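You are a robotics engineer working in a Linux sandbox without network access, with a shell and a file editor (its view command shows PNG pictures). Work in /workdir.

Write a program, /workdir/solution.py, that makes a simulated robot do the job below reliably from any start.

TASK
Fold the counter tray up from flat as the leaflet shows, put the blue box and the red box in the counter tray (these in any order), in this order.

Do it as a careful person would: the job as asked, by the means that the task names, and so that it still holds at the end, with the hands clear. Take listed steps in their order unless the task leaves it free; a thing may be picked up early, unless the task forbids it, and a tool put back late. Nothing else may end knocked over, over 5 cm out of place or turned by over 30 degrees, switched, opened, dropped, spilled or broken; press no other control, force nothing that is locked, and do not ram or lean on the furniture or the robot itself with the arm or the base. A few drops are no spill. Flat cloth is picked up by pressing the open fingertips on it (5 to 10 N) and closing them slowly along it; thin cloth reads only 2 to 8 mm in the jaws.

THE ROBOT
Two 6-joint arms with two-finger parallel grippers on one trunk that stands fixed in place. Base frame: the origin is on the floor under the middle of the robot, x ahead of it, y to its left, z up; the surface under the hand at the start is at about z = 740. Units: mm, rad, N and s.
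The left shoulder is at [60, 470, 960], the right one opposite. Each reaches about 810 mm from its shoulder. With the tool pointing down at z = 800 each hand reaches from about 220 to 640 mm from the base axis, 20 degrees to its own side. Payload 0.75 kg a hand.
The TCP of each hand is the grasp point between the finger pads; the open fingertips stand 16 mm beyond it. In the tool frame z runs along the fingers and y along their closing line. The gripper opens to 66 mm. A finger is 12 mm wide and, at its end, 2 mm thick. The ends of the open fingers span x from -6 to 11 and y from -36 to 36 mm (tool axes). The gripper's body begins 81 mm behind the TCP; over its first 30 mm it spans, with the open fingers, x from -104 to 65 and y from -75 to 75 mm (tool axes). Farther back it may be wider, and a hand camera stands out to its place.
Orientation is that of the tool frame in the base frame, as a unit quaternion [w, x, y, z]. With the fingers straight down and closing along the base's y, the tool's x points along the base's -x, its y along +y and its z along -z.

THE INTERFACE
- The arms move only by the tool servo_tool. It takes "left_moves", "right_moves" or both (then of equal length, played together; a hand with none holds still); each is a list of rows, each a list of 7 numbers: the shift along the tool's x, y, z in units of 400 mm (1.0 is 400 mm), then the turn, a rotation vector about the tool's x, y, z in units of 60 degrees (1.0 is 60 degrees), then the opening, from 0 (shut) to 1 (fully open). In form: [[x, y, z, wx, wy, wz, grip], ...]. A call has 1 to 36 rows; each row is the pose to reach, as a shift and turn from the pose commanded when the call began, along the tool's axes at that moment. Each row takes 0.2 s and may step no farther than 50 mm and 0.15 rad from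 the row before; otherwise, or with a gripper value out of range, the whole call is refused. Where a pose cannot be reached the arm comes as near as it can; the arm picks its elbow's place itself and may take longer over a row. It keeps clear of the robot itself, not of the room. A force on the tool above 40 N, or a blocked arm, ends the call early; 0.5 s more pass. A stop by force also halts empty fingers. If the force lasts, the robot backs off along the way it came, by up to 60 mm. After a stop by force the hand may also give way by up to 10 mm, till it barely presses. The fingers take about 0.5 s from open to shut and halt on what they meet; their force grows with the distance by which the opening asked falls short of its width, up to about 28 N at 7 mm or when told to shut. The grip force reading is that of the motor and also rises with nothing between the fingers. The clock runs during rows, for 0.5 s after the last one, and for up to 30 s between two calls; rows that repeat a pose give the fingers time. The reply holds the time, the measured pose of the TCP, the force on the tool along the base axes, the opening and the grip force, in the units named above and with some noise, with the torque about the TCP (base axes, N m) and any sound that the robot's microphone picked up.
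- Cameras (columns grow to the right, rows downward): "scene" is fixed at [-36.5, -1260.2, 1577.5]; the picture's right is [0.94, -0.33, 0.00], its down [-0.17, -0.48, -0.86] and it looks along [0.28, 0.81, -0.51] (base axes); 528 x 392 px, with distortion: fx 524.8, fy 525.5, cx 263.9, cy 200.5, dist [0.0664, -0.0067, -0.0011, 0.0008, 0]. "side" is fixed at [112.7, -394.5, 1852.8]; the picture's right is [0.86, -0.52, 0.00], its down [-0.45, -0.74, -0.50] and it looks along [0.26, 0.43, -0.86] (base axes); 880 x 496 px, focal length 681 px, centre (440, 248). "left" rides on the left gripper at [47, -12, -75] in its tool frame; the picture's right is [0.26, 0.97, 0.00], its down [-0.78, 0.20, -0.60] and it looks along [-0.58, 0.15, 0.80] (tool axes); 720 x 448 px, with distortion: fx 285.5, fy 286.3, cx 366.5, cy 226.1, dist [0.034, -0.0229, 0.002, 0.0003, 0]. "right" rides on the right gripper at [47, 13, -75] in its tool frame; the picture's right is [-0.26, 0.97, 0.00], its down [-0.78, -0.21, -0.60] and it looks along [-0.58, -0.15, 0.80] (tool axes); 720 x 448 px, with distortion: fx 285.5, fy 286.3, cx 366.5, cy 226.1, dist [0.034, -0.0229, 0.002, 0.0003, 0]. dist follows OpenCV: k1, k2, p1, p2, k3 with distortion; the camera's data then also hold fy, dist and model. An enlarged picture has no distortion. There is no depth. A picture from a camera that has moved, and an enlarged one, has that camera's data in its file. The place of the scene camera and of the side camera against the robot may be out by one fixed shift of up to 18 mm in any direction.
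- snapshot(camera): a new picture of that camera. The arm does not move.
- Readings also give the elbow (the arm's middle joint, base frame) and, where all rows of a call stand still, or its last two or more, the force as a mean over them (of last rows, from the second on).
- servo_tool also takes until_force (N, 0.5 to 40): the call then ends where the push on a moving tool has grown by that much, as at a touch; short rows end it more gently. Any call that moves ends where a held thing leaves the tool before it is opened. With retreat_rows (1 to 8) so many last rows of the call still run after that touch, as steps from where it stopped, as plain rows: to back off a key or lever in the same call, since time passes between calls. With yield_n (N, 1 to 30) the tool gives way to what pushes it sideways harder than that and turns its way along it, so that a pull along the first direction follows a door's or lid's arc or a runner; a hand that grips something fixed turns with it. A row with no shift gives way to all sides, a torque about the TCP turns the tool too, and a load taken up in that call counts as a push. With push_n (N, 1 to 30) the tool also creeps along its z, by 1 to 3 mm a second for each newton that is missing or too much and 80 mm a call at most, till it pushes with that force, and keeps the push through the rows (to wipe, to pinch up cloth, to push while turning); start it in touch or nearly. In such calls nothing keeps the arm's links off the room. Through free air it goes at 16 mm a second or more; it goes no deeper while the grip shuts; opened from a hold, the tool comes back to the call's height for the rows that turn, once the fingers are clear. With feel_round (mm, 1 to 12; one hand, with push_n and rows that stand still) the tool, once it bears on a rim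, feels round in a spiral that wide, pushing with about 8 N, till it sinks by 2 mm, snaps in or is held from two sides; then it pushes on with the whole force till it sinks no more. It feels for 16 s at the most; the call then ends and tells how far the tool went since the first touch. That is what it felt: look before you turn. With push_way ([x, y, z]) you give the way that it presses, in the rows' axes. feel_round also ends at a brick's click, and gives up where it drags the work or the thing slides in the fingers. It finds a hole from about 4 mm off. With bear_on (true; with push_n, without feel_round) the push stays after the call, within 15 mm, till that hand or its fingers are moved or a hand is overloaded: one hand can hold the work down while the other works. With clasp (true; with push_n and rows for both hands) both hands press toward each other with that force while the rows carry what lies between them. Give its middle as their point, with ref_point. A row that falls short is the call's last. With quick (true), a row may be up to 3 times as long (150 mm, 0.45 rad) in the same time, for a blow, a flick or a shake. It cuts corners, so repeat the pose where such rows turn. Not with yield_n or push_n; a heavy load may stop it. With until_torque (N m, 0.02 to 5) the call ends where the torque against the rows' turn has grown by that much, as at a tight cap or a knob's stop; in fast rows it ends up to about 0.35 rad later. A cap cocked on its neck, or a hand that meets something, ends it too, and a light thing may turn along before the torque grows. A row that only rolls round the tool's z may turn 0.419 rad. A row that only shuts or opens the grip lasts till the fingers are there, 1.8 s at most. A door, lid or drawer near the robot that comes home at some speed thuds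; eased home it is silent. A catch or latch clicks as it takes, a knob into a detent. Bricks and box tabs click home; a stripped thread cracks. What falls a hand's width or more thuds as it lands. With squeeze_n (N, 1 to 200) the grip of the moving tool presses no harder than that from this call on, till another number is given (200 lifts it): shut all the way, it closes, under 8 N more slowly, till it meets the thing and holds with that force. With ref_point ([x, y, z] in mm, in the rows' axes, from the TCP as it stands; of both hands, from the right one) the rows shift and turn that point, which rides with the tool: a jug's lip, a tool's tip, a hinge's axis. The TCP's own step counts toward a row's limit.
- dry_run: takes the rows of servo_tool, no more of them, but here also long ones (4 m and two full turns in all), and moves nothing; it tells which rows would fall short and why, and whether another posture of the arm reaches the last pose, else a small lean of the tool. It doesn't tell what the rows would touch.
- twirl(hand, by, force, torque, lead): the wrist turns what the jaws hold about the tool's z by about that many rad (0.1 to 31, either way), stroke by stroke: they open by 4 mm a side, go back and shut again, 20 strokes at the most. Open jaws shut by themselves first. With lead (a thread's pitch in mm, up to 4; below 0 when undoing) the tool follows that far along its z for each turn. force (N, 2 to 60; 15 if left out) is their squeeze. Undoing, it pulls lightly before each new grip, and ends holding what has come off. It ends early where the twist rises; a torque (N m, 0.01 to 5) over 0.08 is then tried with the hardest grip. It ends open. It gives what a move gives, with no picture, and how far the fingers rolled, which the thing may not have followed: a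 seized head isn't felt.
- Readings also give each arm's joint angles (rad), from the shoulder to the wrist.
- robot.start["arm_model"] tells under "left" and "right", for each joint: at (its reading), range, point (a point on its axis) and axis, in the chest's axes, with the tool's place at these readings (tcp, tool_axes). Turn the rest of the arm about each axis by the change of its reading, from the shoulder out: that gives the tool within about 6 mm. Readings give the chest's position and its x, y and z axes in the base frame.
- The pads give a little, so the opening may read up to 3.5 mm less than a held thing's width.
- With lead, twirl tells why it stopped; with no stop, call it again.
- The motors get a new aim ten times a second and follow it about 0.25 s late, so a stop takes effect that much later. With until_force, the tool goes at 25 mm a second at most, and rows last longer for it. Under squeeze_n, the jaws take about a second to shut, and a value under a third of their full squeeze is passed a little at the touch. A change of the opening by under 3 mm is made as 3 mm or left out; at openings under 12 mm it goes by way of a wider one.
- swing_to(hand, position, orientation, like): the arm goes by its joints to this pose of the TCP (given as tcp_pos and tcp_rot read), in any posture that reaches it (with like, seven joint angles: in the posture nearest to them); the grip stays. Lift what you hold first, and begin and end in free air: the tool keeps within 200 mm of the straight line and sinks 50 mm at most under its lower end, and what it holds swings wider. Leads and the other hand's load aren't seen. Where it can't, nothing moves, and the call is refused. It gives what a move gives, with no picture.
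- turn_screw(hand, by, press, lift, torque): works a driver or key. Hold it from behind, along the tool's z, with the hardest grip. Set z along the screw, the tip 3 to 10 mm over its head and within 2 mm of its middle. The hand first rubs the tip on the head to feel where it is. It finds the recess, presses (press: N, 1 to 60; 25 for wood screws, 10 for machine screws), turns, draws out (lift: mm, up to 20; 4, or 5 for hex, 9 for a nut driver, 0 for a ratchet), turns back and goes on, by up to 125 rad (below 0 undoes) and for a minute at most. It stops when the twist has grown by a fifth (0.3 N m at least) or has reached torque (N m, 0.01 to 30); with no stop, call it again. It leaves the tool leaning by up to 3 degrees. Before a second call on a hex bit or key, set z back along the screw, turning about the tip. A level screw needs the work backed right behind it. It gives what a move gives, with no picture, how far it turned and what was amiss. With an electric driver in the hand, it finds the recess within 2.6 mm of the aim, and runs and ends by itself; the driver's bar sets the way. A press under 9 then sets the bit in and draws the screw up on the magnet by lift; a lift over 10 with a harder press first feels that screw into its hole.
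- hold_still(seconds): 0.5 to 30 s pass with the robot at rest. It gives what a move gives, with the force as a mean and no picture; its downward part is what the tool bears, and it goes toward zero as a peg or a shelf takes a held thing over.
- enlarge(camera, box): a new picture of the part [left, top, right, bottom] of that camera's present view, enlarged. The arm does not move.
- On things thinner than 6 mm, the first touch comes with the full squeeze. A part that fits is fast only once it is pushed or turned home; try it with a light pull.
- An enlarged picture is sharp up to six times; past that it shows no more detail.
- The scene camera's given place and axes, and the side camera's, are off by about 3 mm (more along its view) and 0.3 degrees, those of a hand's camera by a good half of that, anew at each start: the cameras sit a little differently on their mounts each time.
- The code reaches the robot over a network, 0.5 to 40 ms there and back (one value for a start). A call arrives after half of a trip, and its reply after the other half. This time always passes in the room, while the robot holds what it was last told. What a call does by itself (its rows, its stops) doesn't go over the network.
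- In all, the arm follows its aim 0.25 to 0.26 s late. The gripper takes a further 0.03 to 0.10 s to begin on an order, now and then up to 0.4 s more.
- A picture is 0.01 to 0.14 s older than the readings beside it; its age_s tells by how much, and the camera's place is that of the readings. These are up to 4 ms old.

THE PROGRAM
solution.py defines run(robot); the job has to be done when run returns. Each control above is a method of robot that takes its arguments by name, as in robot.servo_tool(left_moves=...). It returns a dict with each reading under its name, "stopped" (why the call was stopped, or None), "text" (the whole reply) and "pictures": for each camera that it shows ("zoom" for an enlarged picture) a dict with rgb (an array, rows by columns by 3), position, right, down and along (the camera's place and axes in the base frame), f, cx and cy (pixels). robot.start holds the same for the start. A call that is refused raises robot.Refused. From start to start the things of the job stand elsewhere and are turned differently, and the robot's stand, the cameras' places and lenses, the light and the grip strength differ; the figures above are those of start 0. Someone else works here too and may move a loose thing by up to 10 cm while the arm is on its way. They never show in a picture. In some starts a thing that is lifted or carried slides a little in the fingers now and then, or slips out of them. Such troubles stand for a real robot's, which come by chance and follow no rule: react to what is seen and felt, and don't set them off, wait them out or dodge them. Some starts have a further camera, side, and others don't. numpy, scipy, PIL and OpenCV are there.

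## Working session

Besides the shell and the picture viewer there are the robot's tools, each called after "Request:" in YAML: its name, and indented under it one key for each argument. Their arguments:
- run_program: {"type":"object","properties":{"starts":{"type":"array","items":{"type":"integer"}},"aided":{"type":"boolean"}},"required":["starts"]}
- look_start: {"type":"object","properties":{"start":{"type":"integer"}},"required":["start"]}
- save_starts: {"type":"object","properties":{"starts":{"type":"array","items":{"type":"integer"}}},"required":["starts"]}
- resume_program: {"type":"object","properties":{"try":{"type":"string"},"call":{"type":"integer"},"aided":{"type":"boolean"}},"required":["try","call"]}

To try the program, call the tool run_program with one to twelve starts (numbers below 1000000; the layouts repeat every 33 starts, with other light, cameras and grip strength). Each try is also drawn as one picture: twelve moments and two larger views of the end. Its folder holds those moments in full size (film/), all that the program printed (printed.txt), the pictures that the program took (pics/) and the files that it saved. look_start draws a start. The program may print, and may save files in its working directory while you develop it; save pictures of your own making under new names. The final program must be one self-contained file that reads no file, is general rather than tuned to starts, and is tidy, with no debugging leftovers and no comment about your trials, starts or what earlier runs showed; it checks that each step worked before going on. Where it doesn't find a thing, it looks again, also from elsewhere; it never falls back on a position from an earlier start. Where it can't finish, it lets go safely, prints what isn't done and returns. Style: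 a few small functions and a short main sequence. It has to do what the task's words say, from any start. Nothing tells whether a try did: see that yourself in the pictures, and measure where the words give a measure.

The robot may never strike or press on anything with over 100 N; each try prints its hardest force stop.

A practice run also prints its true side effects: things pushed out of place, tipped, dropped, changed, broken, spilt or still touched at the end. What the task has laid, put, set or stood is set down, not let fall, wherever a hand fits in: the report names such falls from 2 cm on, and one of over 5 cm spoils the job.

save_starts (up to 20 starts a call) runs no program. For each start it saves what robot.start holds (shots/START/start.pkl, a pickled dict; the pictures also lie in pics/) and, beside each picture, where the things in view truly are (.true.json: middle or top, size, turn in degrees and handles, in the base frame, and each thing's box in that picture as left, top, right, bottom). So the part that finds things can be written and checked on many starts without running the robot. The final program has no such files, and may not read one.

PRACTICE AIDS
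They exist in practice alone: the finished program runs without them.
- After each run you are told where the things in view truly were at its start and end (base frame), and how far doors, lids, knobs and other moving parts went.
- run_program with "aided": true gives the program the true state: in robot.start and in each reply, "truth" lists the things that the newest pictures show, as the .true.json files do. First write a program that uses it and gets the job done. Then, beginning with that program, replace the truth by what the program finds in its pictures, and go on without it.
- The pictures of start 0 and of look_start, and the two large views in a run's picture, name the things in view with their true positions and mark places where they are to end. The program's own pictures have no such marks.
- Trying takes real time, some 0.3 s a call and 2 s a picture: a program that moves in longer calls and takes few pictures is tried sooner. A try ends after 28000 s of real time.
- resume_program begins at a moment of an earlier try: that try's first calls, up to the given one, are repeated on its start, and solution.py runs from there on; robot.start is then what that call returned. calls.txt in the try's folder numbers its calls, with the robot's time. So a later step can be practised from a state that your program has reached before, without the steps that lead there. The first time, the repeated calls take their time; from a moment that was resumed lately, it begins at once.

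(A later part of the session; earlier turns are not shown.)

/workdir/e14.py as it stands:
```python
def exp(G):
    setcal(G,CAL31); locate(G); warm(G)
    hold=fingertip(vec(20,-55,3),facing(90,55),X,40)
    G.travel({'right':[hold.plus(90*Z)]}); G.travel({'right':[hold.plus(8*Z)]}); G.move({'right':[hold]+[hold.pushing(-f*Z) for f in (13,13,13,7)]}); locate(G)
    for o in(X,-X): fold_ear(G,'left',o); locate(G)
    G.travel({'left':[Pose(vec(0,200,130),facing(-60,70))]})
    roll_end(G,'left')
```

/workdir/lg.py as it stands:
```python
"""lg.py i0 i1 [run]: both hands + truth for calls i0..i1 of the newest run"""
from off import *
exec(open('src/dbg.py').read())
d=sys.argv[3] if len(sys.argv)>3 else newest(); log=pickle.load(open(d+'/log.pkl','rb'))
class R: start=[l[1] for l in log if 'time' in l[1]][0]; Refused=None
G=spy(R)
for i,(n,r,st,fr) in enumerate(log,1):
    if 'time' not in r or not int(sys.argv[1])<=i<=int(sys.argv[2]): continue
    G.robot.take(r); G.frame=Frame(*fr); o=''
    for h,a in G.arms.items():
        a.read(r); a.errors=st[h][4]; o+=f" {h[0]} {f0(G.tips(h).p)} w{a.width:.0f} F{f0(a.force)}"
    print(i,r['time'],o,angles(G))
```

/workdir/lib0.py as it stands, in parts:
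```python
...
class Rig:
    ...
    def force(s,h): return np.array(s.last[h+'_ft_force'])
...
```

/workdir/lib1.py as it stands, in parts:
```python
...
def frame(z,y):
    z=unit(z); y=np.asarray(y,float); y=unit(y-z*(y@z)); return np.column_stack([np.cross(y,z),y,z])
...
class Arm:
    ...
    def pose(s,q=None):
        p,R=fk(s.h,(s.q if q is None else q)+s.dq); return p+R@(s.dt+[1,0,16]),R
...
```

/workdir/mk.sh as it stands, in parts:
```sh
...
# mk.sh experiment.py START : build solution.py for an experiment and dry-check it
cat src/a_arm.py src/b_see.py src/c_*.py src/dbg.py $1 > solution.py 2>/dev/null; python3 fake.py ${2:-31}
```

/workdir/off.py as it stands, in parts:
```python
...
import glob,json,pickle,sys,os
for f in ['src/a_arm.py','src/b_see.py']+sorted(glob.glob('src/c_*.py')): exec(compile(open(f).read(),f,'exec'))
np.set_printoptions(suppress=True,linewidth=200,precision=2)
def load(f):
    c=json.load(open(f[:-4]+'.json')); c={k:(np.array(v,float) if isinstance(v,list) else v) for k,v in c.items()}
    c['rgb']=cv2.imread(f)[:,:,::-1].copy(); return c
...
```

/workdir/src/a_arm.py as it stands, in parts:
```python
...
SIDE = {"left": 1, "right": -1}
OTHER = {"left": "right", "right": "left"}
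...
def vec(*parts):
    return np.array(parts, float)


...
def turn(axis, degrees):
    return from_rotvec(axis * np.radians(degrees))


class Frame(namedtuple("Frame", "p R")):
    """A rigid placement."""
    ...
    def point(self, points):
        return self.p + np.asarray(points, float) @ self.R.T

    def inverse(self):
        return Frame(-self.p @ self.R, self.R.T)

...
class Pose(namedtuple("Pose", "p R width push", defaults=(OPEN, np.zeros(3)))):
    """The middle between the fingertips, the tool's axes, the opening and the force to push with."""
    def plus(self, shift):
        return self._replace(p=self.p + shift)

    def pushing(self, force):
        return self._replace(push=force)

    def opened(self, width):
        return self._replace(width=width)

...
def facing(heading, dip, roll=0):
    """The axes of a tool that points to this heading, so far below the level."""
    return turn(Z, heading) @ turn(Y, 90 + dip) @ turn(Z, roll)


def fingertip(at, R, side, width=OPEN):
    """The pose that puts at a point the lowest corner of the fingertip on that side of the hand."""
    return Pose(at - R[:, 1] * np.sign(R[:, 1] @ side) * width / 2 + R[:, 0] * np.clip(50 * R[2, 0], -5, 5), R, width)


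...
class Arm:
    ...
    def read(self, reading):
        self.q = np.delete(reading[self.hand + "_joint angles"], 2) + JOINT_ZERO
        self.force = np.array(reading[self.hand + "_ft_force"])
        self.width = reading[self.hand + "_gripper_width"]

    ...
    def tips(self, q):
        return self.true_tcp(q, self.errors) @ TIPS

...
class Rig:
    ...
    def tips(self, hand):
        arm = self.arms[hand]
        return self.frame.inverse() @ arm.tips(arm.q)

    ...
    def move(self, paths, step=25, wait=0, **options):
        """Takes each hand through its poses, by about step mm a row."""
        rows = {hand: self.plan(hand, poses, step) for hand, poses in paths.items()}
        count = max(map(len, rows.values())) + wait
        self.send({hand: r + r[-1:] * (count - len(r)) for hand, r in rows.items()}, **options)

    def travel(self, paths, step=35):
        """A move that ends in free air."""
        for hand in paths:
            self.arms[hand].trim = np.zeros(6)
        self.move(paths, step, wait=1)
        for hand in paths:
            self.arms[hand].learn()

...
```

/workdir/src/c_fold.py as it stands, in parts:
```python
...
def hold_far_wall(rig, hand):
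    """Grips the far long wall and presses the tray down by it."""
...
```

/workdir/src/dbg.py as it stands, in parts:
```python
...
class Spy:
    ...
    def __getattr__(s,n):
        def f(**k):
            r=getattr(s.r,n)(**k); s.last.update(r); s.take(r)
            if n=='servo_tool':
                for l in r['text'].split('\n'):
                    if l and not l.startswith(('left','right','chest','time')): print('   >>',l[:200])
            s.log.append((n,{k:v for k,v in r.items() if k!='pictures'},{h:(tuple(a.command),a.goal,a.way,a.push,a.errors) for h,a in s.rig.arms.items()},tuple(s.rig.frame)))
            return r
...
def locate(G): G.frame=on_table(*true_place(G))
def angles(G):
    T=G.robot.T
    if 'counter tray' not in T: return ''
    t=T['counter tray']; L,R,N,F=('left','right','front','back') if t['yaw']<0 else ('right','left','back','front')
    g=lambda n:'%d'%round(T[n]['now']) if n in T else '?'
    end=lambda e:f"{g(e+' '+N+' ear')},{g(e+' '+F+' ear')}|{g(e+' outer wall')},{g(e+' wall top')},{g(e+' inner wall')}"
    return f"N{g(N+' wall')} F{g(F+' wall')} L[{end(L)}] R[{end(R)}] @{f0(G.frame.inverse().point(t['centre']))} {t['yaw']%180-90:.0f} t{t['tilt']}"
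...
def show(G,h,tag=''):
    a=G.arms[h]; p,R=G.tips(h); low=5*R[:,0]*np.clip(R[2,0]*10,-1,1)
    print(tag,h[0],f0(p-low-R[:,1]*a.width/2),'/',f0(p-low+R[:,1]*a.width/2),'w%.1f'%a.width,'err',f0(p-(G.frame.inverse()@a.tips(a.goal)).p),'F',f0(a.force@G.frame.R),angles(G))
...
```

Request:
run_program:
  starts: [31]
  aided: true

```text
start 31: the program ran to its end; ended at 342 s after 125 calls; force stops 0; side effects: none; picture: runs/033_start31/film.png
truly, at the start (base frame, mm): counter tray middle [393.0, 17.0, 741.0], turned 85.0 degrees; blue box middle [496.0, 421.0, 761.0], turned 148.0 degrees; counter tray inside top [389.0, 17.0, 743.0], turned 85.0 degrees; red box middle [563.0, -255.0, 761.0], turned -28.0 degrees; long anchor bolt middle [357.0, -570.0, 798.0], turned -90.0 degrees; long anchor bolt middle [301.0, -570.0, 798.0], turned -90.0 degrees; long anchor bolt middle [413.0, -570.0, 798.0], turned -90.0 degrees; long anchor bolt middle [469.0, -570.0, 798.0], turned -90.0 degrees; long slit sleeve middle [357.0, -510.0, 786.0], turned -115.0 degrees; long slit sleeve middle [301.0, -510.0, 786.0], turned -80.0 degrees; drilled bolt holder middle [385.0, -540.0, 757.0], turned -90.0 degrees; long slit sleeve middle [413.0, -510.0, 786.0], turned -55.0 degrees; long slit sleeve middle [469.0, -510.0, 786.0], turned -90.0 degrees; counter tray right inner wall middle [409.0, 200.0, 741.0], turned to 0.0 degrees (shut 90.0, open 0.0); counter tray right wall top middle [407.0, 169.0, 741.0], turned to 0.0 degrees (shut 90.0, open 0.0); counter tray right back ear middle [312.0, 140.0, 741.0], turned to 0.0 degrees (shut 90.0, open 0.0)
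truly, at the end (base frame, mm): counter tray middle [347.0, 44.0, 741.0], turned 88.0 degrees; blue box middle [496.0, 421.0, 761.0], turned 148.0 degrees; counter tray inside top [343.0, 44.0, 743.0], turned 88.0 degrees; red box middle [563.0, -255.0, 761.0], turned -28.0 degrees; counter tray right inner wall middle [350.0, 160.0, 807.0], turned to 62.8 degrees (shut 90.0, open 0.0); counter tray right wall top middle [351.0, 179.0, 784.0], turned to 29.4 degrees (shut 90.0, open 0.0); counter tray left wall top middle [343.0, -84.0, 790.0], turned to 21.0 degrees (shut 90.0, open 0.0); counter tray left inner wall middle [344.0, -64.0, 813.0], turned to 63.8 degrees (shut 90.0, open 0.0); counter tray right outer wall middle [350.0, 157.0, 761.0], turned to 42.2 degrees (shut 90.0, open 0.0); counter tray right back ear middle [309.0, 134.0, 774.0], turned to 88.3 degrees (shut 90.0, open 0.0); counter tray left outer wall middle [344.0, -65.0, 764.0], turned to 51.3 degrees (shut 90.0, open 0.0); counter tray right front ear middle [392.0, 132.0, 775.0], turned to 87.0 degrees (shut 90.0, open 0.0); counter tray left back ear middle [304.0, -42.0, 774.0], turned to 90.5 degrees (shut 90.0, open 0.0); counter tray left front ear middle [387.0, -46.0, 775.0], turned to 86.5 degrees (shut 90.0, open 0.0); counter tray back wall middle [278.0, 46.0, 770.0], turned to 79.3 degrees (shut 90.0, open 0.0); counter tray front wall middle [418.0, 42.0, 770.0], turned to 76.8 degrees (shut 90.0, open 0.0)
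truly, parts that move: counter tray right inner wall turns from 90 (shut) to 0 (open) degrees: 0 at the start, 0 to 120.2 on the way, 62.8 at the end; counter tray right wall top turns from 90 (shut) to 0 (open) degrees: 0 at the start, 0 to 66.6 on the way, 29.4 at the end; counter tray right back ear turns from 90 (shut) to 0 (open) degrees: 0 at the start, -2.5 to 172 on the way, 88.3 at the end; counter tray left inner wall turns from 90 (shut) to 0 (open) degrees: 0 at the start, 0 to 110.5 on the way, 63.8 at the end; counter tray left wall top turns from 90 (shut) to 0 (open) degrees: 0 at the start, 0 to 43.7 on the way, 21 at the end; counter tray left outer wall turns from 90 (shut) to 0 (open) degrees: 0 at the start, 0 to 94.5 on the way, 51.3 at the end; counter tray right outer wall turns from 90 (shut) to 0 (open) degrees: 0 at the start, 0 to 93.4 on the way, 42.2 at the end; counter tray left back ear turns from 90 (shut) to 0 (open) degrees: 0 at the start, -2.5 to 172 on the way, 90.5 at the end
7,6 N133 F80 L[0,0|0,0,0] R[0,0|0,0,0] @4,2,1 -2 t0
N80 F80 L[-1,0|0,0,0] R[-1,0|0,0,0] @4,1,1 -2 t0
ear l 58,57,11 / 67,57,11 w8.8 err -2,1,1 F -13,11,7 N80 F82 L[-1,172|0,0,0] R[-1,0|0,0,0] @-2,-2,2 -1 t0
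N80 F82 L[-1,93|0,0,0] R[-1,0|0,0,0] @-2,-2,2 -1 t0
ear l -65,57,10 / -57,57,10 w7.6 err 3,1,1 F 0,3,5 N89 F81 L[172,93|0,0,0] R[-1,0|0,0,0] @0,0,1 -1 t0
N78 F81 L[93,93|0,0,0] R[-1,0|0,0,0] @0,0,2 -1 t0
lift r 70,-45,62 / 68,-45,63 w1.6 err 0,1,0 F -1,0,-6 N78 F69 L[93,93|0,0,0] R[-1,0|0,0,0] @2,0,16 -1 t13
[376.0, 198.0, 756.0]
down r 69,-46,34 / 67,-46,34 w1.6 err -1,0,-1 F -6,-5,13 N78 F82 L[93,93|6,3,2] R[-1,0|0,0,0] @0,0,2 -1 t0
up l 24,90,149 / 24,130,96 w66.0 err -1,0,-1 F -1,2,-6 N78 F81 L[93,93|63,7,6] R[-1,0|0,0,0] @-1,0,2 -1 t0
L[93,93|49,4,3]L[93,93|62,5,5]L[93,93|81,6,5]L[106,113|93,14,10]L[104,110|93,36,13]L[100,97|91,67,13]L[98,100|92,53,64]L[89,90|88,55,88]L[89,89|89,53,106] l 1,78,26 / 1,90,25 w11.6 err 2,-4,6 F -4,4,8 N82 F82 L[90,90|90,57,117] R[-1,0|0,0,0] @0,-1,2 0 t0
 l 1,81,25 / 1,90,25 w8.4 err 2,-2,6 F -2,1,9 N82 F82 L[90,90|90,59,120] R[-1,0|0,0,0] @0,-1,2 0 t0
 l 1,82,25 / 1,90,24 w8.0 err 2,-2,5 F -5,5,7 N83 F82 L[90,90|90,60,120] R[-1,0|0,0,0] @0,-1,2 0 t0
N82 F82 L[89,89|88,46,97] R[-1,0|0,0,0] @-3,19,48 -1 t13
ear r 65,-56,10 / 57,-56,10 w8.8 err -3,0,1 F -8,-12,8 N81 F82 L[87,87|41,35,76] R[-1,172|0,1,1] @-1,2,2 -8 t0
N81 F81 L[87,87|41,35,76] R[-1,93|0,1,1] @-1,2,2 -7 t0
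ear r -59,-55,11 / -67,-55,11 w8.0 err 1,1,1 F -2,-10,6 N87 F81 L[88,87|41,34,76] R[172,93|0,1,1] @1,0,1 -8 t0
N81 F81 L[88,87|41,34,76] R[94,93|0,1,1] @0,0,2 -8 t0
lift l 66,47,61 / 68,47,61 w1.6 err -2,0,-2 F -2,0,-6 N81 F70 L[88,87|41,32,67] R[94,93|0,1,1] @-3,4,15 -9 t12
[325.0, -141.0, 756.0]
down l 66,48,33 / 69,49,32 w3.6 err -1,2,-2 F 7,1,18 N80 F73 L[88,87|39,33,70] R[94,93|6,3,2] @-4,-4,1 -2 t0
up r 25,-130,97 / 24,-90,149 w66.0 err 0,0,-1 F -5,-8,1 N80 F73 L[88,87|39,33,70] R[94,93|64,7,6] @-4,-4,1 -2 t0
R[94,93|50,3,3]R[94,93|63,5,4]R[94,93|82,5,4]R[123,105|94,14,11]R[120,104|94,35,13]R[117,104|94,44,34]R[101,96|92,26,81]R[94,93|91,19,101]R[94,91|90,20,108] r 3,-91,41 / 3,-61,43 w30.4 err 4,12,23 F -7,-7,19 N79 F76 L[88,87|38,33,70] R[92,89|90,22,109] @0,0,1 -2 t0
 r 3,-92,41 / 3,-61,43 w30.4 err 4,11,23 F -5,-5,20 N79 F76 L[88,87|38,33,70] R[91,89|89,22,110] @0,0,1 -2 t0
 r 4,-92,41 / 4,-62,43 w29.2 err 5,11,23 F -6,-7,20 N79 F76 L[88,87|38,32,70] R[91,89|89,23,110] @0,0,1 -2 t0
N79 F77 L[88,87|42,29,63] R[90,86|80,26,85] @-5,-13,18 -1 t11
```

```bash
cd /workdir && head -18 runs/033_start31/printed.txt | cut -c1-140; ls runs/033_start31 runs/033_start31/pics; sed -n 60,85p runs/033_start31/calls.txt | cut -c1-100
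```

```text
slid l -23,94,4 / -23,94,4 w0.0 err 4,3,1 F 10,-4,2 N0 F0 L[0,0|0,0,0] R[0,0|0,0,0] @-16,-6,1 -2 t0
slid r -13,-108,4 / -13,-108,4 w0.0 err 5,1,1 F 8,9,4 N0 F0 L[0,0|0,0,0] R[0,0|0,0,0] @-16,-6,1 -2 t0
[377.  12. 740.]
bite l 60,71,3 / 122,72,9 w62.4 err -1,1,0 F 14,-8,11 N0 F9 L[0,0|0,0,0] R[0,0|0,0,0] @0,-1,1 -2 t0
crease l 62,70,4 / 99,70,27 w43.2 err -7,0,-4 F 3,-5,12 N0 F8 L[0,0|0,0,0] R[0,0|0,0,0] @0,0,2 -2 t0
N0 F8 L[0,0|0,0,0] R[0,0|0,0,0] @1,0,1 -2 t0
bite l 60,72,3 / 122,72,9 w61.6 err 0,1,0 F 13,-7,12 N0 F16 L[0,0|0,0,0] R[0,0|0,0,0] @0,0,2 -2 t0
crease l 61,72,4 / 107,72,34 w54.8 err -2,1,-1 F 10,-6,11 N0 F38 L[0,0|0,0,0] R[0,0|0,0,0] @-3,-1,1 -1 t0
N0 F15 L[0,0|0,0,0] R[0,0|0,0,0] @-7,0,1 -1 t0
bite l -119,71,9 / -60,71,3 w59.2 err 3,1,0 F -8,8,21 N8 F15 L[0,0|0,0,0] R[0,0|0,0,0] @0,0,2 -1 t0
crease l -97,71,30 / -63,71,4 w43.2 err 7,1,-5 F -4,2,15 N5 F15 L[0,0|0,0,0] R[0,0|0,0,0] @-1,1,2 -1 t0
N5 F15 L[0,0|0,0,0] R[0,0|0,0,0] @-2,1,1 -1 t0
bite l -119,71,9 / -59,71,4 w60.0 err 2,0,1 F -9,7,21 N14 F15 L[0,0|0,0,0] R[0,0|0,0,0] @0,0,2 -1 t0
crease l -107,72,37 / -63,71,4 w54.8 err 0,0,-1 F -12,7,21 N44 F15 L[0,0|0,0,0] R[0,0|0,0,0] @0,0,2 -1 t0
N20 F15 L[0,0|0,0,0] R[0,0|0,0,0] @3,-1,1 -1 t0
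134 l -31,57,51 / 33,57,34 w66.0 err 0,2,0 F 10,-5,0 N20 F134 L[0,0|0,0,0] R[0,0|0,0,0] @-2,2,1 0 t0
N20 F80 L[0,0|0,0,0] R[0,0|0,0,0] @-2,2,1 0 t0
134 l -30,57,33 / 34,57,50 w66.0 err 3,2,-1 F -7,7,6 N133 F80 L[0,0|0,0,0] R[0,0|0,0,0] @4,2,1 -2 t0
runs/033_start31:
calls.txt
film
film.png
log.pkl
pics
printed.txt
solution.py

runs/033_start31/pics:
000_left.json
000_left.png
000_right.json
000_right.png
000_scene.json
000_scene.png
000_side.json
000_side.png
089_zoom.json
089_zoom.png
134_zoom.json
134_zoom.png
156_zoom.json
156_zoom.png
60 196.6 s servo_tool
61 200.9 s servo_tool
62 202.6 s servo_tool
63 205.6 s servo_tool
64 206.9 s servo_tool
65 208.6 s servo_tool
66 209.9 s servo_tool
67 209.9 s enlarge
68 212.3 s servo_tool
69 215.2 s servo_tool
70 218.3 s servo_tool
71 220.9 s servo_tool
72 223.4 s servo_tool
73 225.1 s servo_tool
74 226.9 s servo_tool
75 228.4 s servo_tool
76 229.7 s servo_tool
77 231.0 s servo_tool
78 233.0 s servo_tool
79 236.9 s servo_tool
80 239.2 s servo_tool
81 240.9 s servo_tool
82 242.3 s servo_tool
83 243.6 s servo_tool
84 245.6 s servo_tool
85 248.2 s servo_tool
```

View /workdir/runs/033_start31/film.png

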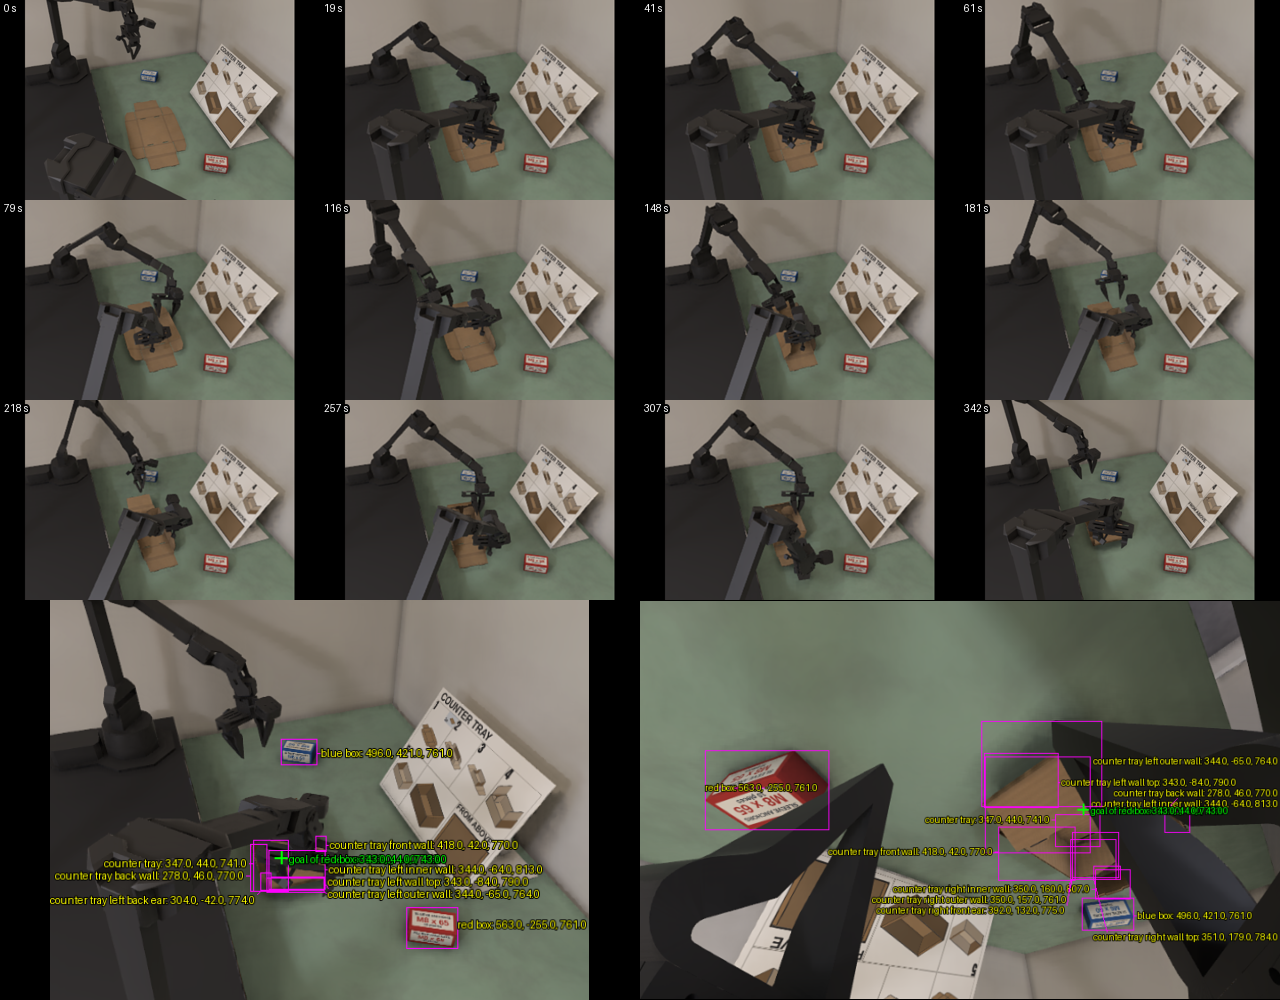

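```bash
cd /workdir
python3 - <<'E'
from off import *
log=pickle.load(open('runs/033_start31/log.pkl','rb'))
for i in (84,):
    n,r,st,fr=log[i-1]; F=Frame(*fr).inverse()
    for t in r['truth']:
        if 'tray' in t['name']: print({k:(F.point(v).round(1) if k in('centre','top') else v) for k,v in t.items() if k not in('box',)})
E
python3 lg.py 72 86 | cut -c1-170; grep -n "L\[" runs/027_start31/printed.txt | tail -12 | cut -c1-200
```

```text
{'name': 'counter tray', 'centre': array([-3.3, 18.9, 48. ]), 'size': [181.0, 128.0, 3.0], 'yaw': 89.0, 'tilt': 13, 'foot_top_z': [767.0, 810.0]}
{'name': 'counter tray inside', 'top': array([-7.3, 18.9, 50. ]), 'size': [137.0, 101.0], 'yaw': 89.0}
{'name': 'counter tray right inner wall', 'centre': array([ -2.4,  79. , 104. ]), 'handles': [[370.0, 84.0, 825.0]], 'moves': 'turns', 'axis': [1.0, -0.02, 0.0], 'pivot': [370.0, 106.0, 869.0], 'now': 97.1, 'shut_open': [90.0, 0.0]}
{'name': 'counter tray right outer wall', 'centre': array([ -2.8, 103. ,  97. ]), 'moves': 'turns', 'axis': [1.0, -0.02, 0.0], 'pivot': [370.0, 122.0, 808.0], 'now': 87.6, 'shut_open': [90.0, 0.0]}
{'name': 'counter tray right wall top', 'centre': array([ -2.6,  94. , 127. ]), 'moves': 'turns', 'axis': [1.0, -0.02, 0.0], 'pivot': [370.0, 111.0, 865.0], 'now': 46.1, 'shut_open': [90.0, 0.0]}
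{'name': 'counter tray right front ear', 'centre': array([37.3, 97.7, 98. ]), 'handles': [[386.0, 112.0, 838.0]], 'moves': 'turns', 'axis': [0.14, -0.22, 0.97], 'pivot': [438.0, 111.0, 836.0], 'now': 89.1, 'shut_open': [90.0, 0.0]}
{'name': 'counter tray right back ear', 'centre': array([-41.7,  98.3,  98. ]), 'handles': [[354.0, 113.0, 838.0]], 'moves': 'turns', 'axis': [0.15, 0.22, -0.97], 'pivot': [302.0, 113.0, 836.0], 'now': 89.1, 'shut_open': [90.0, 0.0]}
{'name': 'counter tray front wall', 'centre': array([64.8, 12.1, 76. ]), 'moves': 'turns', 'axis': [-0.02, -0.97, -0.22], 'pivot': [432.0, 32.0, 788.0], 'now': 81.9, 'shut_open': [90.0, 0.0]}
{'name': 'counter tray left front ear', 'centre': array([ 64.8, -99.9,  49. ]), 'handles': [[433.0, -109.0, 780.0]], 'moves': 'turns', 'axis': [-0.14, 0.22, -0.97], 'pivot': [435.0, -60.0, 797.0], 'now': -0.1, 'shut_open': [90.0, 0.0]}
{'name': 'counter tray back wall', 'centre': array([-71.2,  12.8,  76. ]), 'moves': 'turns', 'axis': [0.02, 0.97, 0.22], 'pivot': [304.0, 35.0, 788.0], 'now': 81.9, 'shut_open': [90.0, 0.0]}
{'name': 'counter tray left outer wall', 'centre': array([ -3.3, -98.1,  22. ]), 'moves': 'turns', 'axis': [-1.0, 0.02, 0.0], 'pivot': [367.0, -55.0, 768.0], 'now': 0.4, 'shut_open': [90.0, 0.0]}
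{'name': 'counter tray left wall top', 'centre': array([  -3.7, -129.1,   15. ]), 'moves': 'turns', 'axis': [-1.0, 0.02, 0.0], 'pivot': [365.0, -112.0, 756.0], 'now': 0.0, 'shut_open': [90.0, 0.0]}
{'name': 'counter tray left back ear', 'centre': array([-72.3, -99.3,  49. ]), 'handles': [[297.0, -106.0, 780.0]], 'moves': 'turns', 'axis': [-0.15, -0.22, 0.97], 'pivot': [298.0, -57.0, 797.0], 'now': -1.2, 'shut_open': [90.0, 0.0]}
{'name': 'counter tray left inner wall', 'centre': array([  -3.2, -160.1,    8. ]), 'handles': [[364.0, -167.0, 744.0]], 'moves': 'turns', 'axis': [-1.0, 0.02, 0.0], 'pivot': [365.0, -118.0, 754.0], 'now': -0.0, 'shut_open': [90.0, 0.0]}
72 223.4  l -1,158,65 w0 F-1,1,-5 r 69,-41,36 w2 F2,1,13 N78 F81 L[93,93|49,4,3] R[-1,0|0,0,0] @0,0,2 -1 t0
73 225.1  l -1,132,84 w0 F-1,2,-6 r 69,-41,36 w2 F0,1,15 N78 F81 L[93,93|62,5,5] R[-1,0|0,0,0] @0,0,2 -1 t0
74 226.9  l 0,102,94 w0 F-6,6,1 r 69,-41,36 w2 F1,0,14 N78 F81 L[93,93|81,6,5] R[-1,0|0,0,0] @0,0,2 -1 t0
75 228.4  l 0,74,90 w0 F-6,9,3 r 69,-41,36 w2 F2,0,14 N78 F81 L[106,113|93,14,10] R[-1,0|0,0,0] @0,0,2 -1 t0
76 229.7  l 0,73,73 w41 F1,-2,6 r 69,-41,36 w2 F2,2,14 N78 F81 L[104,110|93,36,13] R[-1,0|0,0,0] @0,-1,1 0 t0
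77 231.0  l 0,72,52 w48 F-5,4,7 r 69,-41,36 w2 F1,0,14 N79 F81 L[100,97|91,67,13] R[-1,0|0,0,0] @0,-1,1 0 t0
78 233.0  l 1,73,38 w43 F-5,5,8 r 69,-41,36 w2 F2,0,15 N79 F81 L[98,100|92,53,64] R[-1,0|0,0,0] @0,-1,1 0 t0
79 236.9  l 0,76,29 w33 F-4,4,5 r 69,-41,36 w2 F1,0,16 N80 F81 L[89,90|88,55,88] R[-1,0|0,0,0] @0,-1,1 0 t0
80 239.2  l 2,80,27 w23 F-6,5,4 r 69,-41,36 w2 F0,-1,14 N81 F81 L[89,89|89,53,106] R[-1,0|0,0,0] @0,-1,2 0 t0
81 240.9  l 2,84,25 w12 F-4,4,8 r 69,-41,36 w2 F-3,-4,17 N82 F82 L[90,90|90,57,117] R[-1,0|0,0,0] @0,-1,2 0 t0
82 242.3  l 2,86,25 w8 F-2,1,9 r 69,-41,36 w2 F-3,-4,16 N82 F82 L[90,90|90,59,120] R[-1,0|0,0,0] @0,-1,2 0 t0
83 243.6  l 2,86,24 w8 F-5,5,7 r 69,-41,37 w2 F-2,-3,15 N83 F82 L[90,90|90,60,120] R[-1,0|0,0,0] @0,-1,2 0 t0
84 245.6  l -2,87,88 w35 F-2,1,-6 r 69,-42,98 w30 F0,0,-6 N82 F82 L[89,89|88,46,97] R[-1,0|0,0,0] @-3,19,48 -1 t13
85 248.2  l -20,229,150 w66 F7,-6,-1 r -20,-230,151 w66 F6,5,-2 N81 F80 L[87,87|51,32,67] R[-1,0|0,1,1] @-13,20,1 -7 t0
86 250.3  l 78,43,106 w40 F-9,7,1 r 18,-249,150 w66 F6,5,-2 N81 F80 L[87,87|51,32,67] R[-1,0|0,1,1] @0,0,1 -7 t0
18: l 1,153,61 / 1,153,61 w0.0 err 1,3,-1 F 0,4,-5 N78 F78 L[90,90|21,12,57] R[-1,0|0,0,28] @0,0,1 -2 t0
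19: l 0,138,79 / 0,138,79 w0.0 err 1,2,-1 F -2,2,-5 N78 F78 L[90,90|35,11,54] R[-1,0|0,0,28] @0,0,1 -2 t0
20: l 1,103,89 / 1,103,89 w0.0 err 1,1,0 F -7,6,4 N78 F78 L[90,90|60,11,53] R[-1,0|0,0,28] @0,0,1 -2 t0
21: l 1,70,81 / 1,108,50 w48.8 err 1,-1,3 F -6,5,5 N78 F78 L[90,90|75,12,68] R[-1,0|0,0,28] @0,0,1 -2 t0
22: l 1,55,66 / 1,96,34 w52.8 err 2,0,2 F -7,5,4 N78 F78 L[90,90|86,12,83] R[-1,0|0,0,28] @0,0,1 -2 t0
23: l 1,47,53 / 1,92,25 w52.8 err 2,-1,2 F -5,4,5 N78 F78 L[91,91|91,12,96] R[-1,0|0,0,28] @0,0,1 -2 t0
24: l 2,55,38 / 2,91,26 w38.4 err 2,-1,3 F -6,6,5 N78 F78 L[90,91|90,11,120] R[-1,0|0,0,28] @1,0,1 -2 t0
25: l 2,62,32 / 1,91,29 w28.8 err 2,-5,8 F -6,7,8 N79 F79 L[90,90|90,26,119] R[-1,0|0,0,28] @1,0,1 -2 t0
26: l 1,67,30 / 1,91,29 w24.0 err 2,-6,9 F -6,4,8 N80 F80 L[90,90|90,35,117] R[-1,0|0,0,28] @1,0,1 -2 t0
27: l 1,71,29 / 1,91,29 w20.4 err 2,-7,10 F -6,5,9 N80 F81 L[90,90|90,41,117] R[-1,0|0,0,28] @1,0,1 -2 t0
28: l 2,78,28 / 2,91,28 w12.4 err 2,-3,8 F -8,9,11 N82 F82 L[90,90|90,49,123] R[-1,0|0,0,28] @1,0,1 -2 t0
29: l 2,82,27 / 2,90,27 w8.0 err 2,-2,8 F -2,3,9 N82 F82 L[90,90|90,56,123] R[-1,0|0,0,28] @1,0,1 -2 t0
```

```bash
cd /workdir && python3 - <<'E'
s=open('src/dbg.py').read()
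s=s.replace("a.push,a.errors) for","a.push,a.errors,a.lag.copy(),a.doubt.astype('f4'),a.opening,a.trim) for")
s+='''def restore(G):
    import base64
    st,fr=pickle.loads(base64.b64decode(STATE)); G.frame=Frame(*fr)
    for h,a in G.arms.items():
        a.command=Frame(*st[h][0])
        for k,v in zip('goal way push errors lag doubt opening trim'.split(),st[h][1:]): setattr(a,k,np.array(v,float))
        a.doubt=(a.doubt+a.doubt.T)/2
'''
open('src/dbg.py','w').write(s)
open('rs.sh','w').write('''#!/bin/bash
# rs.sh experiment.py RUN CALL : build solution.py for a resume, with the rig's state at that call (exp calls restore(G))
cat src/a_arm.py src/b_see.py src/[c-w]_*.py src/dbg.py $1 > solution.py
python3 - >> solution.py <<E
import pickle,base64,glob
l=pickle.load(open(glob.glob('runs/$2*')[0]+'/log.pkl','rb'))[$3-1-${4:-0}]
print('\\\\nSTATE=%r'%base64.b64encode(pickle.dumps(l[2:4])))
E
python3 -m py_compile solution.py
''')
s=open('src/c_fold.py').read()
a=s.index("def roll_pose"); 
s=s[:a]+'''def hold_far_wall(rig, hand):
    """Grips the far long wall and presses the tray down by it."""
    lean = turn(Y, 4)
    grip = Pose(vec(64, 42 * SIDE[hand], 1.5) + lean @ (36 * Z), lean @ facing(-90 * SIDE[hand], 57), 40)
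    rig.travel({hand: [grip.plus(lean @ (70 * Z))]})
    rig.travel({hand: [grip]})
    grip = grip.opened(0)
    rig.move({hand: [grip] * 4 + pressing(grip)})
    return grip


def pressing(pose):
    """Poses that press down firmly and then ease off; the joints' friction keeps up the force."""
    return [pose.pushing(-force * Z) for force in (0, 6, 13, 13, 13, 8)]


def roll_end(rig, hand, grip):
    side, holder = SIDE[hand], OTHER[hand]

    def under(angle, reach):
        return fingertip(vec(25, 91 * side, 1.5) + reach * side * turn(X, side * angle) @ Y, turn(X, -52 * side) @ facing(0, 90), -Z)

    def leading(y, z, lean, width, down):
        R = turn(X, -side * lean)
        return Pose(vec(0, side * y, z) + side * width / 2 * R @ Y, R @ facing(0, 90), width, -down * Z)

    rig.travel({hand: [under(2, 134).plus(80 * Z)]})
    rig.travel({hand: [under(2, 134)]})
    rig.move({holder: [grip, grip.plus(28 * Z)]}, step=8, wait=1)
    rig.move({hand: [under(2, 104)]}, step=10)
    free = grip.opened(20)
    hold = fingertip(vec(10, -45 * side, 3), facing(90 * side, 55), X, 20)
    rig.move({holder: [grip, grip, free, free]}, step=8)
    rig.travel({holder: [free.plus(45 * Z), hold.plus(70 * Z), hold.plus(8 * Z)]})
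    rig.move({holder: pressing(hold)})
    show(rig, holder, 'down')  # DBG
    rig.move({hand: [under(angle, 104).pushing(turn(X, side * angle) @ Z) for angle in range(2, 70, 6)]}, step=12)
    rig.move({hand: [under(50, 104), under(30, 104), under(20, 110), under(20, 150)]}, step=12)
    locate(rig)  # DBG
    rig.travel({hand: [leading(245, 40, 40, 28, 0), leading(195, 32, 40, 28, 0)]}, step=15)
    for row in ROLL:
        rig.move({hand: [leading(*row)]}, step=6); show(rig, hand)  # DBG
    done = leading(70, 18, 0, 35, 0)
    rig.move({hand: [done] * 3 + [done.plus(70 * Z)]})
    print(angles(rig))  # DBG
    rig.move({holder: [hold, hold.plus(90 * Z)]})


# The leading fingertip's way as it rolls an end wall over: Y, Z, the hand's lean, its opening, the downward push.
ROLL = [(155, 65, 40, 28, 0), (125, 84, 40, 28, 0), (95, 89, 40, 28, 0), (78, 84, 35, 28, 1), (70, 72, 20, 28, 2),
        (68, 60, 5, 28, 4), (67, 48, 0, 27, 5), (68, 36, 0, 25, 5), (75, 24, 0, 18, 6), (81, 16, 0, 12, 6), (85, 13, 0, 6, 8), (88, 13, 0, 0, 8)]
'''
open('src/c_fold.py','w').write(s)
open('e14.py','w').write('''def exp(G):
    restore(G); a=G.arms['right']; a.opening=0
    roll_end(G,'left',Pose(*(G.frame.inverse()@a.tips(a.goal)),0))
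''')
E
chmod +x rs.sh; python3 lg.py 60 66 | cut -c1-150; ./rs.sh e14.py 033 62; sed -i 's/src\/c_\*.py/src\/[c-w]_*.py/' mk.sh
```

```text
  File "<stdin>", line 12
    open('rs.sh','w').write('''#!/bin/bash
                            ^
SyntaxError: unterminated triple-quoted string literal (detected at line 18)
bash: syntax error near unexpected token `('
bash: `s=s[:a]+'''def hold_far_wall(rig, hand):'
```

```bash
cd /workdir && cat > rs.sh <<'EOS'
#!/bin/bash
# rs.sh experiment.py RUN CALL [OFFSET]: build solution.py for a resume, with the rig's state at that call (exp calls restore(G))
cat src/a_arm.py src/b_see.py src/[c-w]_*.py src/dbg.py $1 > solution.py
python3 - >> solution.py <<E
import pickle,base64,glob
l=pickle.load(open(glob.glob('runs/$2*')[0]+'/log.pkl','rb'))[$3-1-${4:-0}]
print();print('STATE=%r'%base64.b64encode(pickle.dumps(l[2:4])))
E
python3 -m py_compile solution.py
EOS
python3 - <<'EOF'
s=open('src/dbg.py').read()
s=s.replace("a.push,a.errors) for","a.push,a.errors,a.lag.copy(),a.doubt.astype('f4'),a.opening,a.trim) for")
s+='''def restore(G):
    import base64
    st,fr=pickle.loads(base64.b64decode(STATE)); G.frame=Frame(*fr)
    for h,a in G.arms.items():
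        a.command=Frame(*st[h][0])
        for k,v in zip('goal way push errors lag doubt opening trim'.split(),st[h][1:]): setattr(a,k,np.array(v,float))
        a.doubt=(a.doubt+a.doubt.T)/2
'''
open('src/dbg.py','w').write(s)
s=open('src/c_fold.py').read()
a=s.index("def roll_pose"); 
s=s[:a]+'''def hold_far_wall(rig, hand):
    """Grips the far long wall and presses the tray down by it."""
    lean = turn(Y, 4)
    grip = Pose(vec(64, 42 * SIDE[hand], 1.5) + lean @ (36 * Z), lean @ facing(-90 * SIDE[hand], 57), 40)
    rig.travel({hand: [grip.plus(lean @ (70 * Z))]})
    rig.travel({hand: [grip]})
    grip = grip.opened(0)
    rig.move({hand: [grip] * 4 + pressing(grip)})
    return grip


def pressing(pose):
    """Poses that press down firmly and then ease off; the joints' friction keeps up the force."""
    return [pose.pushing(-force * Z) for force in (0, 6, 13, 13, 13, 8)]


def roll_end(rig, hand, grip):
    side, holder = SIDE[hand], OTHER[hand]

    def under(angle, reach):
        return fingertip(vec(25, 91 * side, 1.5) + reach * side * turn(X, side * angle) @ Y, turn(X, -52 * side) @ facing(0, 90), -Z)

    def leading(y, z, lean, width, down):
        R = turn(X, -side * lean)
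        return Pose(vec(0, side * y, z) + side * width / 2 * R @ Y, R @ facing(0, 90), width, -down * Z)

    rig.travel({hand: [under(2, 134).plus(80 * Z)]})
    rig.travel({hand: [under(2, 134)]})
    rig.move({holder: [grip, grip.plus(28 * Z)]}, step=8, wait=1)
    rig.move({hand: [under(2, 104)]}, step=10)
    free = grip.opened(20)
    hold = fingertip(vec(10, -45 * side, 3), facing(90 * side, 55), X, 20)
    rig.move({holder: [grip, grip, free, free]}, step=8)
    rig.travel({holder: [free.plus(45 * Z), hold.plus(70 * Z), hold.plus(8 * Z)]})
    rig.move({holder: pressing(hold)})
    show(rig, holder, 'down')  # DBG
    rig.move({hand: [under(angle, 104).pushing(turn(X, side * angle) @ Z) for angle in range(2, 70, 6)]}, step=12)
    rig.move({hand: [under(50, 104), under(30, 104), under(20, 110), under(20, 150)]}, step=12)
    locate(rig)  # DBG
    rig.travel({hand: [leading(245, 40, 40, 28, 0), leading(195, 32, 40, 28, 0)]}, step=15)
    for row in ROLL:
        rig.move({hand: [leading(*row)]}, step=6); show(rig, hand)  # DBG
    done = leading(70, 18, 0, 35, 0)
    rig.move({hand: [done] * 3 + [done.plus(70 * Z)]})
    print(angles(rig))  # DBG
    rig.move({holder: [hold, hold.plus(90 * Z)]})


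# The leading fingertip's way as it rolls an end wall over: Y, Z, the hand's lean, its opening, the downward push.
ROLL = [(155, 65, 40, 28, 0), (125, 84, 40, 28, 0), (95, 89, 40, 28, 0), (78, 84, 35, 28, 1), (70, 72, 20, 28, 2),
        (68, 60, 5, 28, 4), (67, 48, 0, 27, 5), (68, 36, 0, 25, 5), (75, 24, 0, 18, 6), (81, 16, 0, 12, 6), (85, 13, 0, 6, 8), (88, 13, 0, 0, 8)]
'''
open('src/c_fold.py','w').write(s)
open('e14.py','w').write('''def exp(G):
    restore(G); a=G.arms['right']; a.opening=0
    roll_end(G,'left',Pose(*(G.frame.inverse()@a.tips(a.goal)),0))
''')
EOF
chmod +x rs.sh; python3 lg.py 60 66 | cut -c1-150; ./rs.sh e14.py 033 62; sed -i 's/src\/c_\*.py/src\/[c-w]_*.py/' mk.sh; sed -i "s/src\/c_\*.py/src\/[c-w]_*.py/" off.py
```

```text
60 196.6  l -61,53,12 w8 F0,3,5 r 69,-41,37 w2 F1,-1,14 N89 F81 L[172,93|0,0,0] R[-1,0|0,0,0] @0,0,1 -1 t0
61 200.9  l -54,104,85 w54 F0,0,-5 r 69,-41,37 w2 F1,-1,14 N78 F81 L[93,93|0,0,0] R[-1,0|0,0,0] @0,0,2 -1 t0
62 202.6  l 0,200,131 w66 F-1,0,-6 r 69,-41,37 w2 F1,-1,15 N78 F81 L[93,93|0,0,0] R[-1,0|0,0,0] @0,0,2 -1 t0
63 205.6  l 24,204,112 w66 F0,-1,3 r 69,-41,37 w2 F1,-1,15 N78 F81 L[93,93|0,0,0] R[-1,0|0,0,0] @0,0,2 -1 t0
64 206.9  l 24,204,33 w66 F-6,2,4 r 69,-41,37 w2 F2,-1,14 N78 F81 L[93,93|0,0,0] R[-1,0|0,0,0] @0,0,2 -1 t0
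65 208.6  l 25,204,33 w66 F-4,0,3 r 69,-41,65 w2 F-1,0,-6 N78 F69 L[93,93|0,0,0] R[-1,0|0,0,0] @2,0,16 -1 t13
66 209.9  l 24,174,31 w66 F-6,2,4 r 69,-41,65 w2 F1,0,-5 N78 F69 L[93,93|0,0,0] R[-1,0|0,0,0] @2,0,16 -1 t13
```

Request:
resume_program:
  try: "runs/033_start31"
  call: 62
  aided: true

```text
start 31: the program ran to its end; ended at 245 s after 21 calls; force stops 1, the hardest at 42 N; side effects: tray is still touched; tray right side is still touched; picture: runs/034_start31/film.png
truly, at the start (base frame, mm): counter tray middle [393.0, 17.0, 741.0], turned 85.0 degrees; blue box middle [496.0, 421.0, 761.0], turned 148.0 degrees; counter tray inside top [389.0, 17.0, 743.0], turned 85.0 degrees; red box middle [563.0, -255.0, 761.0], turned -28.0 degrees; long anchor bolt middle [357.0, -570.0, 798.0], turned -90.0 degrees; long anchor bolt middle [301.0, -570.0, 798.0], turned -90.0 degrees; long anchor bolt middle [413.0, -570.0, 798.0], turned -90.0 degrees; long anchor bolt middle [469.0, -570.0, 798.0], turned -90.0 degrees; long slit sleeve middle [357.0, -510.0, 786.0], turned -115.0 degrees; long slit sleeve middle [301.0, -510.0, 786.0], turned -80.0 degrees; drilled bolt holder middle [385.0, -540.0, 757.0], turned -90.0 degrees; long slit sleeve middle [413.0, -510.0, 786.0], turned -55.0 degrees; long slit sleeve middle [469.0, -510.0, 786.0], turned -90.0 degrees; counter tray right inner wall middle [409.0, 200.0, 741.0], turned to 0.0 degrees (shut 90.0, open 0.0); counter tray right wall top middle [407.0, 169.0, 741.0], turned to 0.0 degrees (shut 90.0, open 0.0); counter tray right back ear middle [312.0, 140.0, 741.0], turned to 0.0 degrees (shut 90.0, open 0.0)
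truly, at the end (base frame, mm): counter tray middle [377.0, 15.0, 741.0], turned 88.0 degrees; blue box middle [496.0, 421.0, 761.0], turned 148.0 degrees; counter tray inside top [373.0, 15.0, 743.0], turned 88.0 degrees; red box middle [563.0, -255.0, 761.0], turned -28.0 degrees; counter tray right wall top middle [379.0, 69.0, 790.0], turned to 3.5 degrees (shut 90.0, open 0.0); counter tray right inner wall middle [378.0, 48.0, 814.0], turned to 1.3 degrees (shut 90.0, open 0.0); counter tray right outer wall middle [380.0, 88.0, 765.0], turned to 127.1 degrees (shut 90.0, open 0.0); counter tray left outer wall middle [372.0, -105.0, 742.0], turned to 0.7 degrees (shut 90.0, open 0.0); counter tray right front ear middle [458.0, 75.0, 769.0], turned to 148.7 degrees (shut 90.0, open 0.0); counter tray right back ear middle [301.0, 81.0, 769.0], turned to 148.6 degrees (shut 90.0, open 0.0); counter tray back wall middle [289.0, 19.0, 758.0], turned to 34.2 degrees (shut 90.0, open 0.0); counter tray front wall middle [465.0, 12.0, 758.0], turned to 34.3 degrees (shut 90.0, open 0.0); counter tray left wall top middle [371.0, -137.0, 742.0], turned to 0.1 degrees (shut 90.0, open 0.0); counter tray left front ear middle [459.0, -104.0, 757.0], turned to -0.1 degrees (shut 90.0, open 0.0); counter tray left back ear middle [285.0, -97.0, 757.0], turned to -1.2 degrees (shut 90.0, open 0.0); counter tray left inner wall middle [369.0, -169.0, 743.0], turned to 0.0 degrees (shut 90.0, open 0.0)
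truly, parts that move: counter tray right inner wall turns from 90 (shut) to 0 (open) degrees: 0 at the start, 0 to 9.5 on the way, 1.3 at the end; counter tray right wall top turns from 90 (shut) to 0 (open) degrees: 0 at the start, 0 to 16.5 on the way, 3.5 at the end; counter tray right back ear turns from 90 (shut) to 0 (open) degrees: 0 at the start, -2.5 to 172 on the way, 148.6 at the end; counter tray left inner wall turns from 90 (shut) to 0 (open) degrees: 0 at the start, 0 to 0 on the way, 0 at the end; counter tray left wall top turns from 90 (shut) to 0 (open) degrees: 0 at the start, 0 to 0.1 on the way, 0.1 at the end; counter tray left outer wall turns from 90 (shut) to 0 (open) degrees: 0 at the start, 0 to 0.9 on the way, 0.7 at the end; counter tray right outer wall turns from 90 (shut) to 0 (open) degrees: 0 at the start, 0 to 127.1 on the way, 127.1 at the end; counter tray left back ear turns from 90 (shut) to 0 (open) degrees: 0 at the start, -2.5 to 0 on the way, -1.2 at the end
down r 11,-45,5 / -9,-45,4 w20.0 err 1,0,1 F -7,-10,17 N78 F80 L[93,93|6,3,2] R[-1,0|1,0,0] @3,0,1 -2 t0
 l 0,156,64 / 0,178,46 w28.0 err 0,1,-1 F -2,2,-5 N78 F80 L[93,93|50,4,3] R[-1,0|1,0,0] @0,0,1 -2 t0
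 l 0,127,81 / 0,149,64 w28.0 err 0,2,-3 F 0,2,-5 N78 F80 L[93,93|65,6,5] R[-1,0|1,0,0] @0,0,1 -2 t0
 l 1,97,88 / 1,118,70 w28.0 err 1,2,-1 F -6,5,2 N78 F80 L[93,93|85,6,5] R[-1,0|1,0,0] @0,0,1 -2 t0
 l 1,82,81 / 1,105,65 w28.0 err 1,4,-3 F -6,8,3 N78 F80 L[107,110|94,10,7] R[-1,0|1,0,0] @0,0,1 -2 t0
 l 3,72,74 / 3,98,64 w28.0 err 4,2,2 F -4,8,6 N74 F74 L[143,145|101,16,10] R[-1,0|1,0,0] @0,0,1 -2 t0
 l 4,70,64 / 4,98,62 w27.6 err 4,2,4 F -6,11,10 N67 F67 L[150,150|107,16,4] R[-1,0|1,0,0] @0,0,1 -2 t0
 l 4,68,61 / 4,95,61 w27.2 err 5,1,13 F -10,15,20 N62 F62 L[155,155|111,16,1] R[-1,0|1,0,0] @0,0,1 -2 t0
 l 3,60,57 / 3,84,56 w24.8 err 5,-9,21 F -3,0,26 N52 F52 L[160,160|120,14,1] R[-1,0|1,0,0] @0,0,1 -2 t0
 l 3,57,55 / 4,75,54 w18.8 err 6,-18,31 F -3,-6,30 N47 F47 L[160,160|123,14,1] R[-1,0|1,0,0] @0,0,1 -2 t0
 l 3,61,46 / 3,73,45 w12.8 err 5,-20,30 F -1,-11,31 N39 F39 L[156,156|126,4,1] R[-1,0|1,0,0] @0,0,1 -2 t0
   >> stops so far: 1, the hardest at 42 N
   >> stopped in row 1 (left hand): the force on the tool passed its limit at 42 N (the readings are from after the stop); the commanded pose is now the measured one
FAILED stopped: stopped in row 1 (left hand): the force on the tool passed its limit at 42 N (the readings
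```

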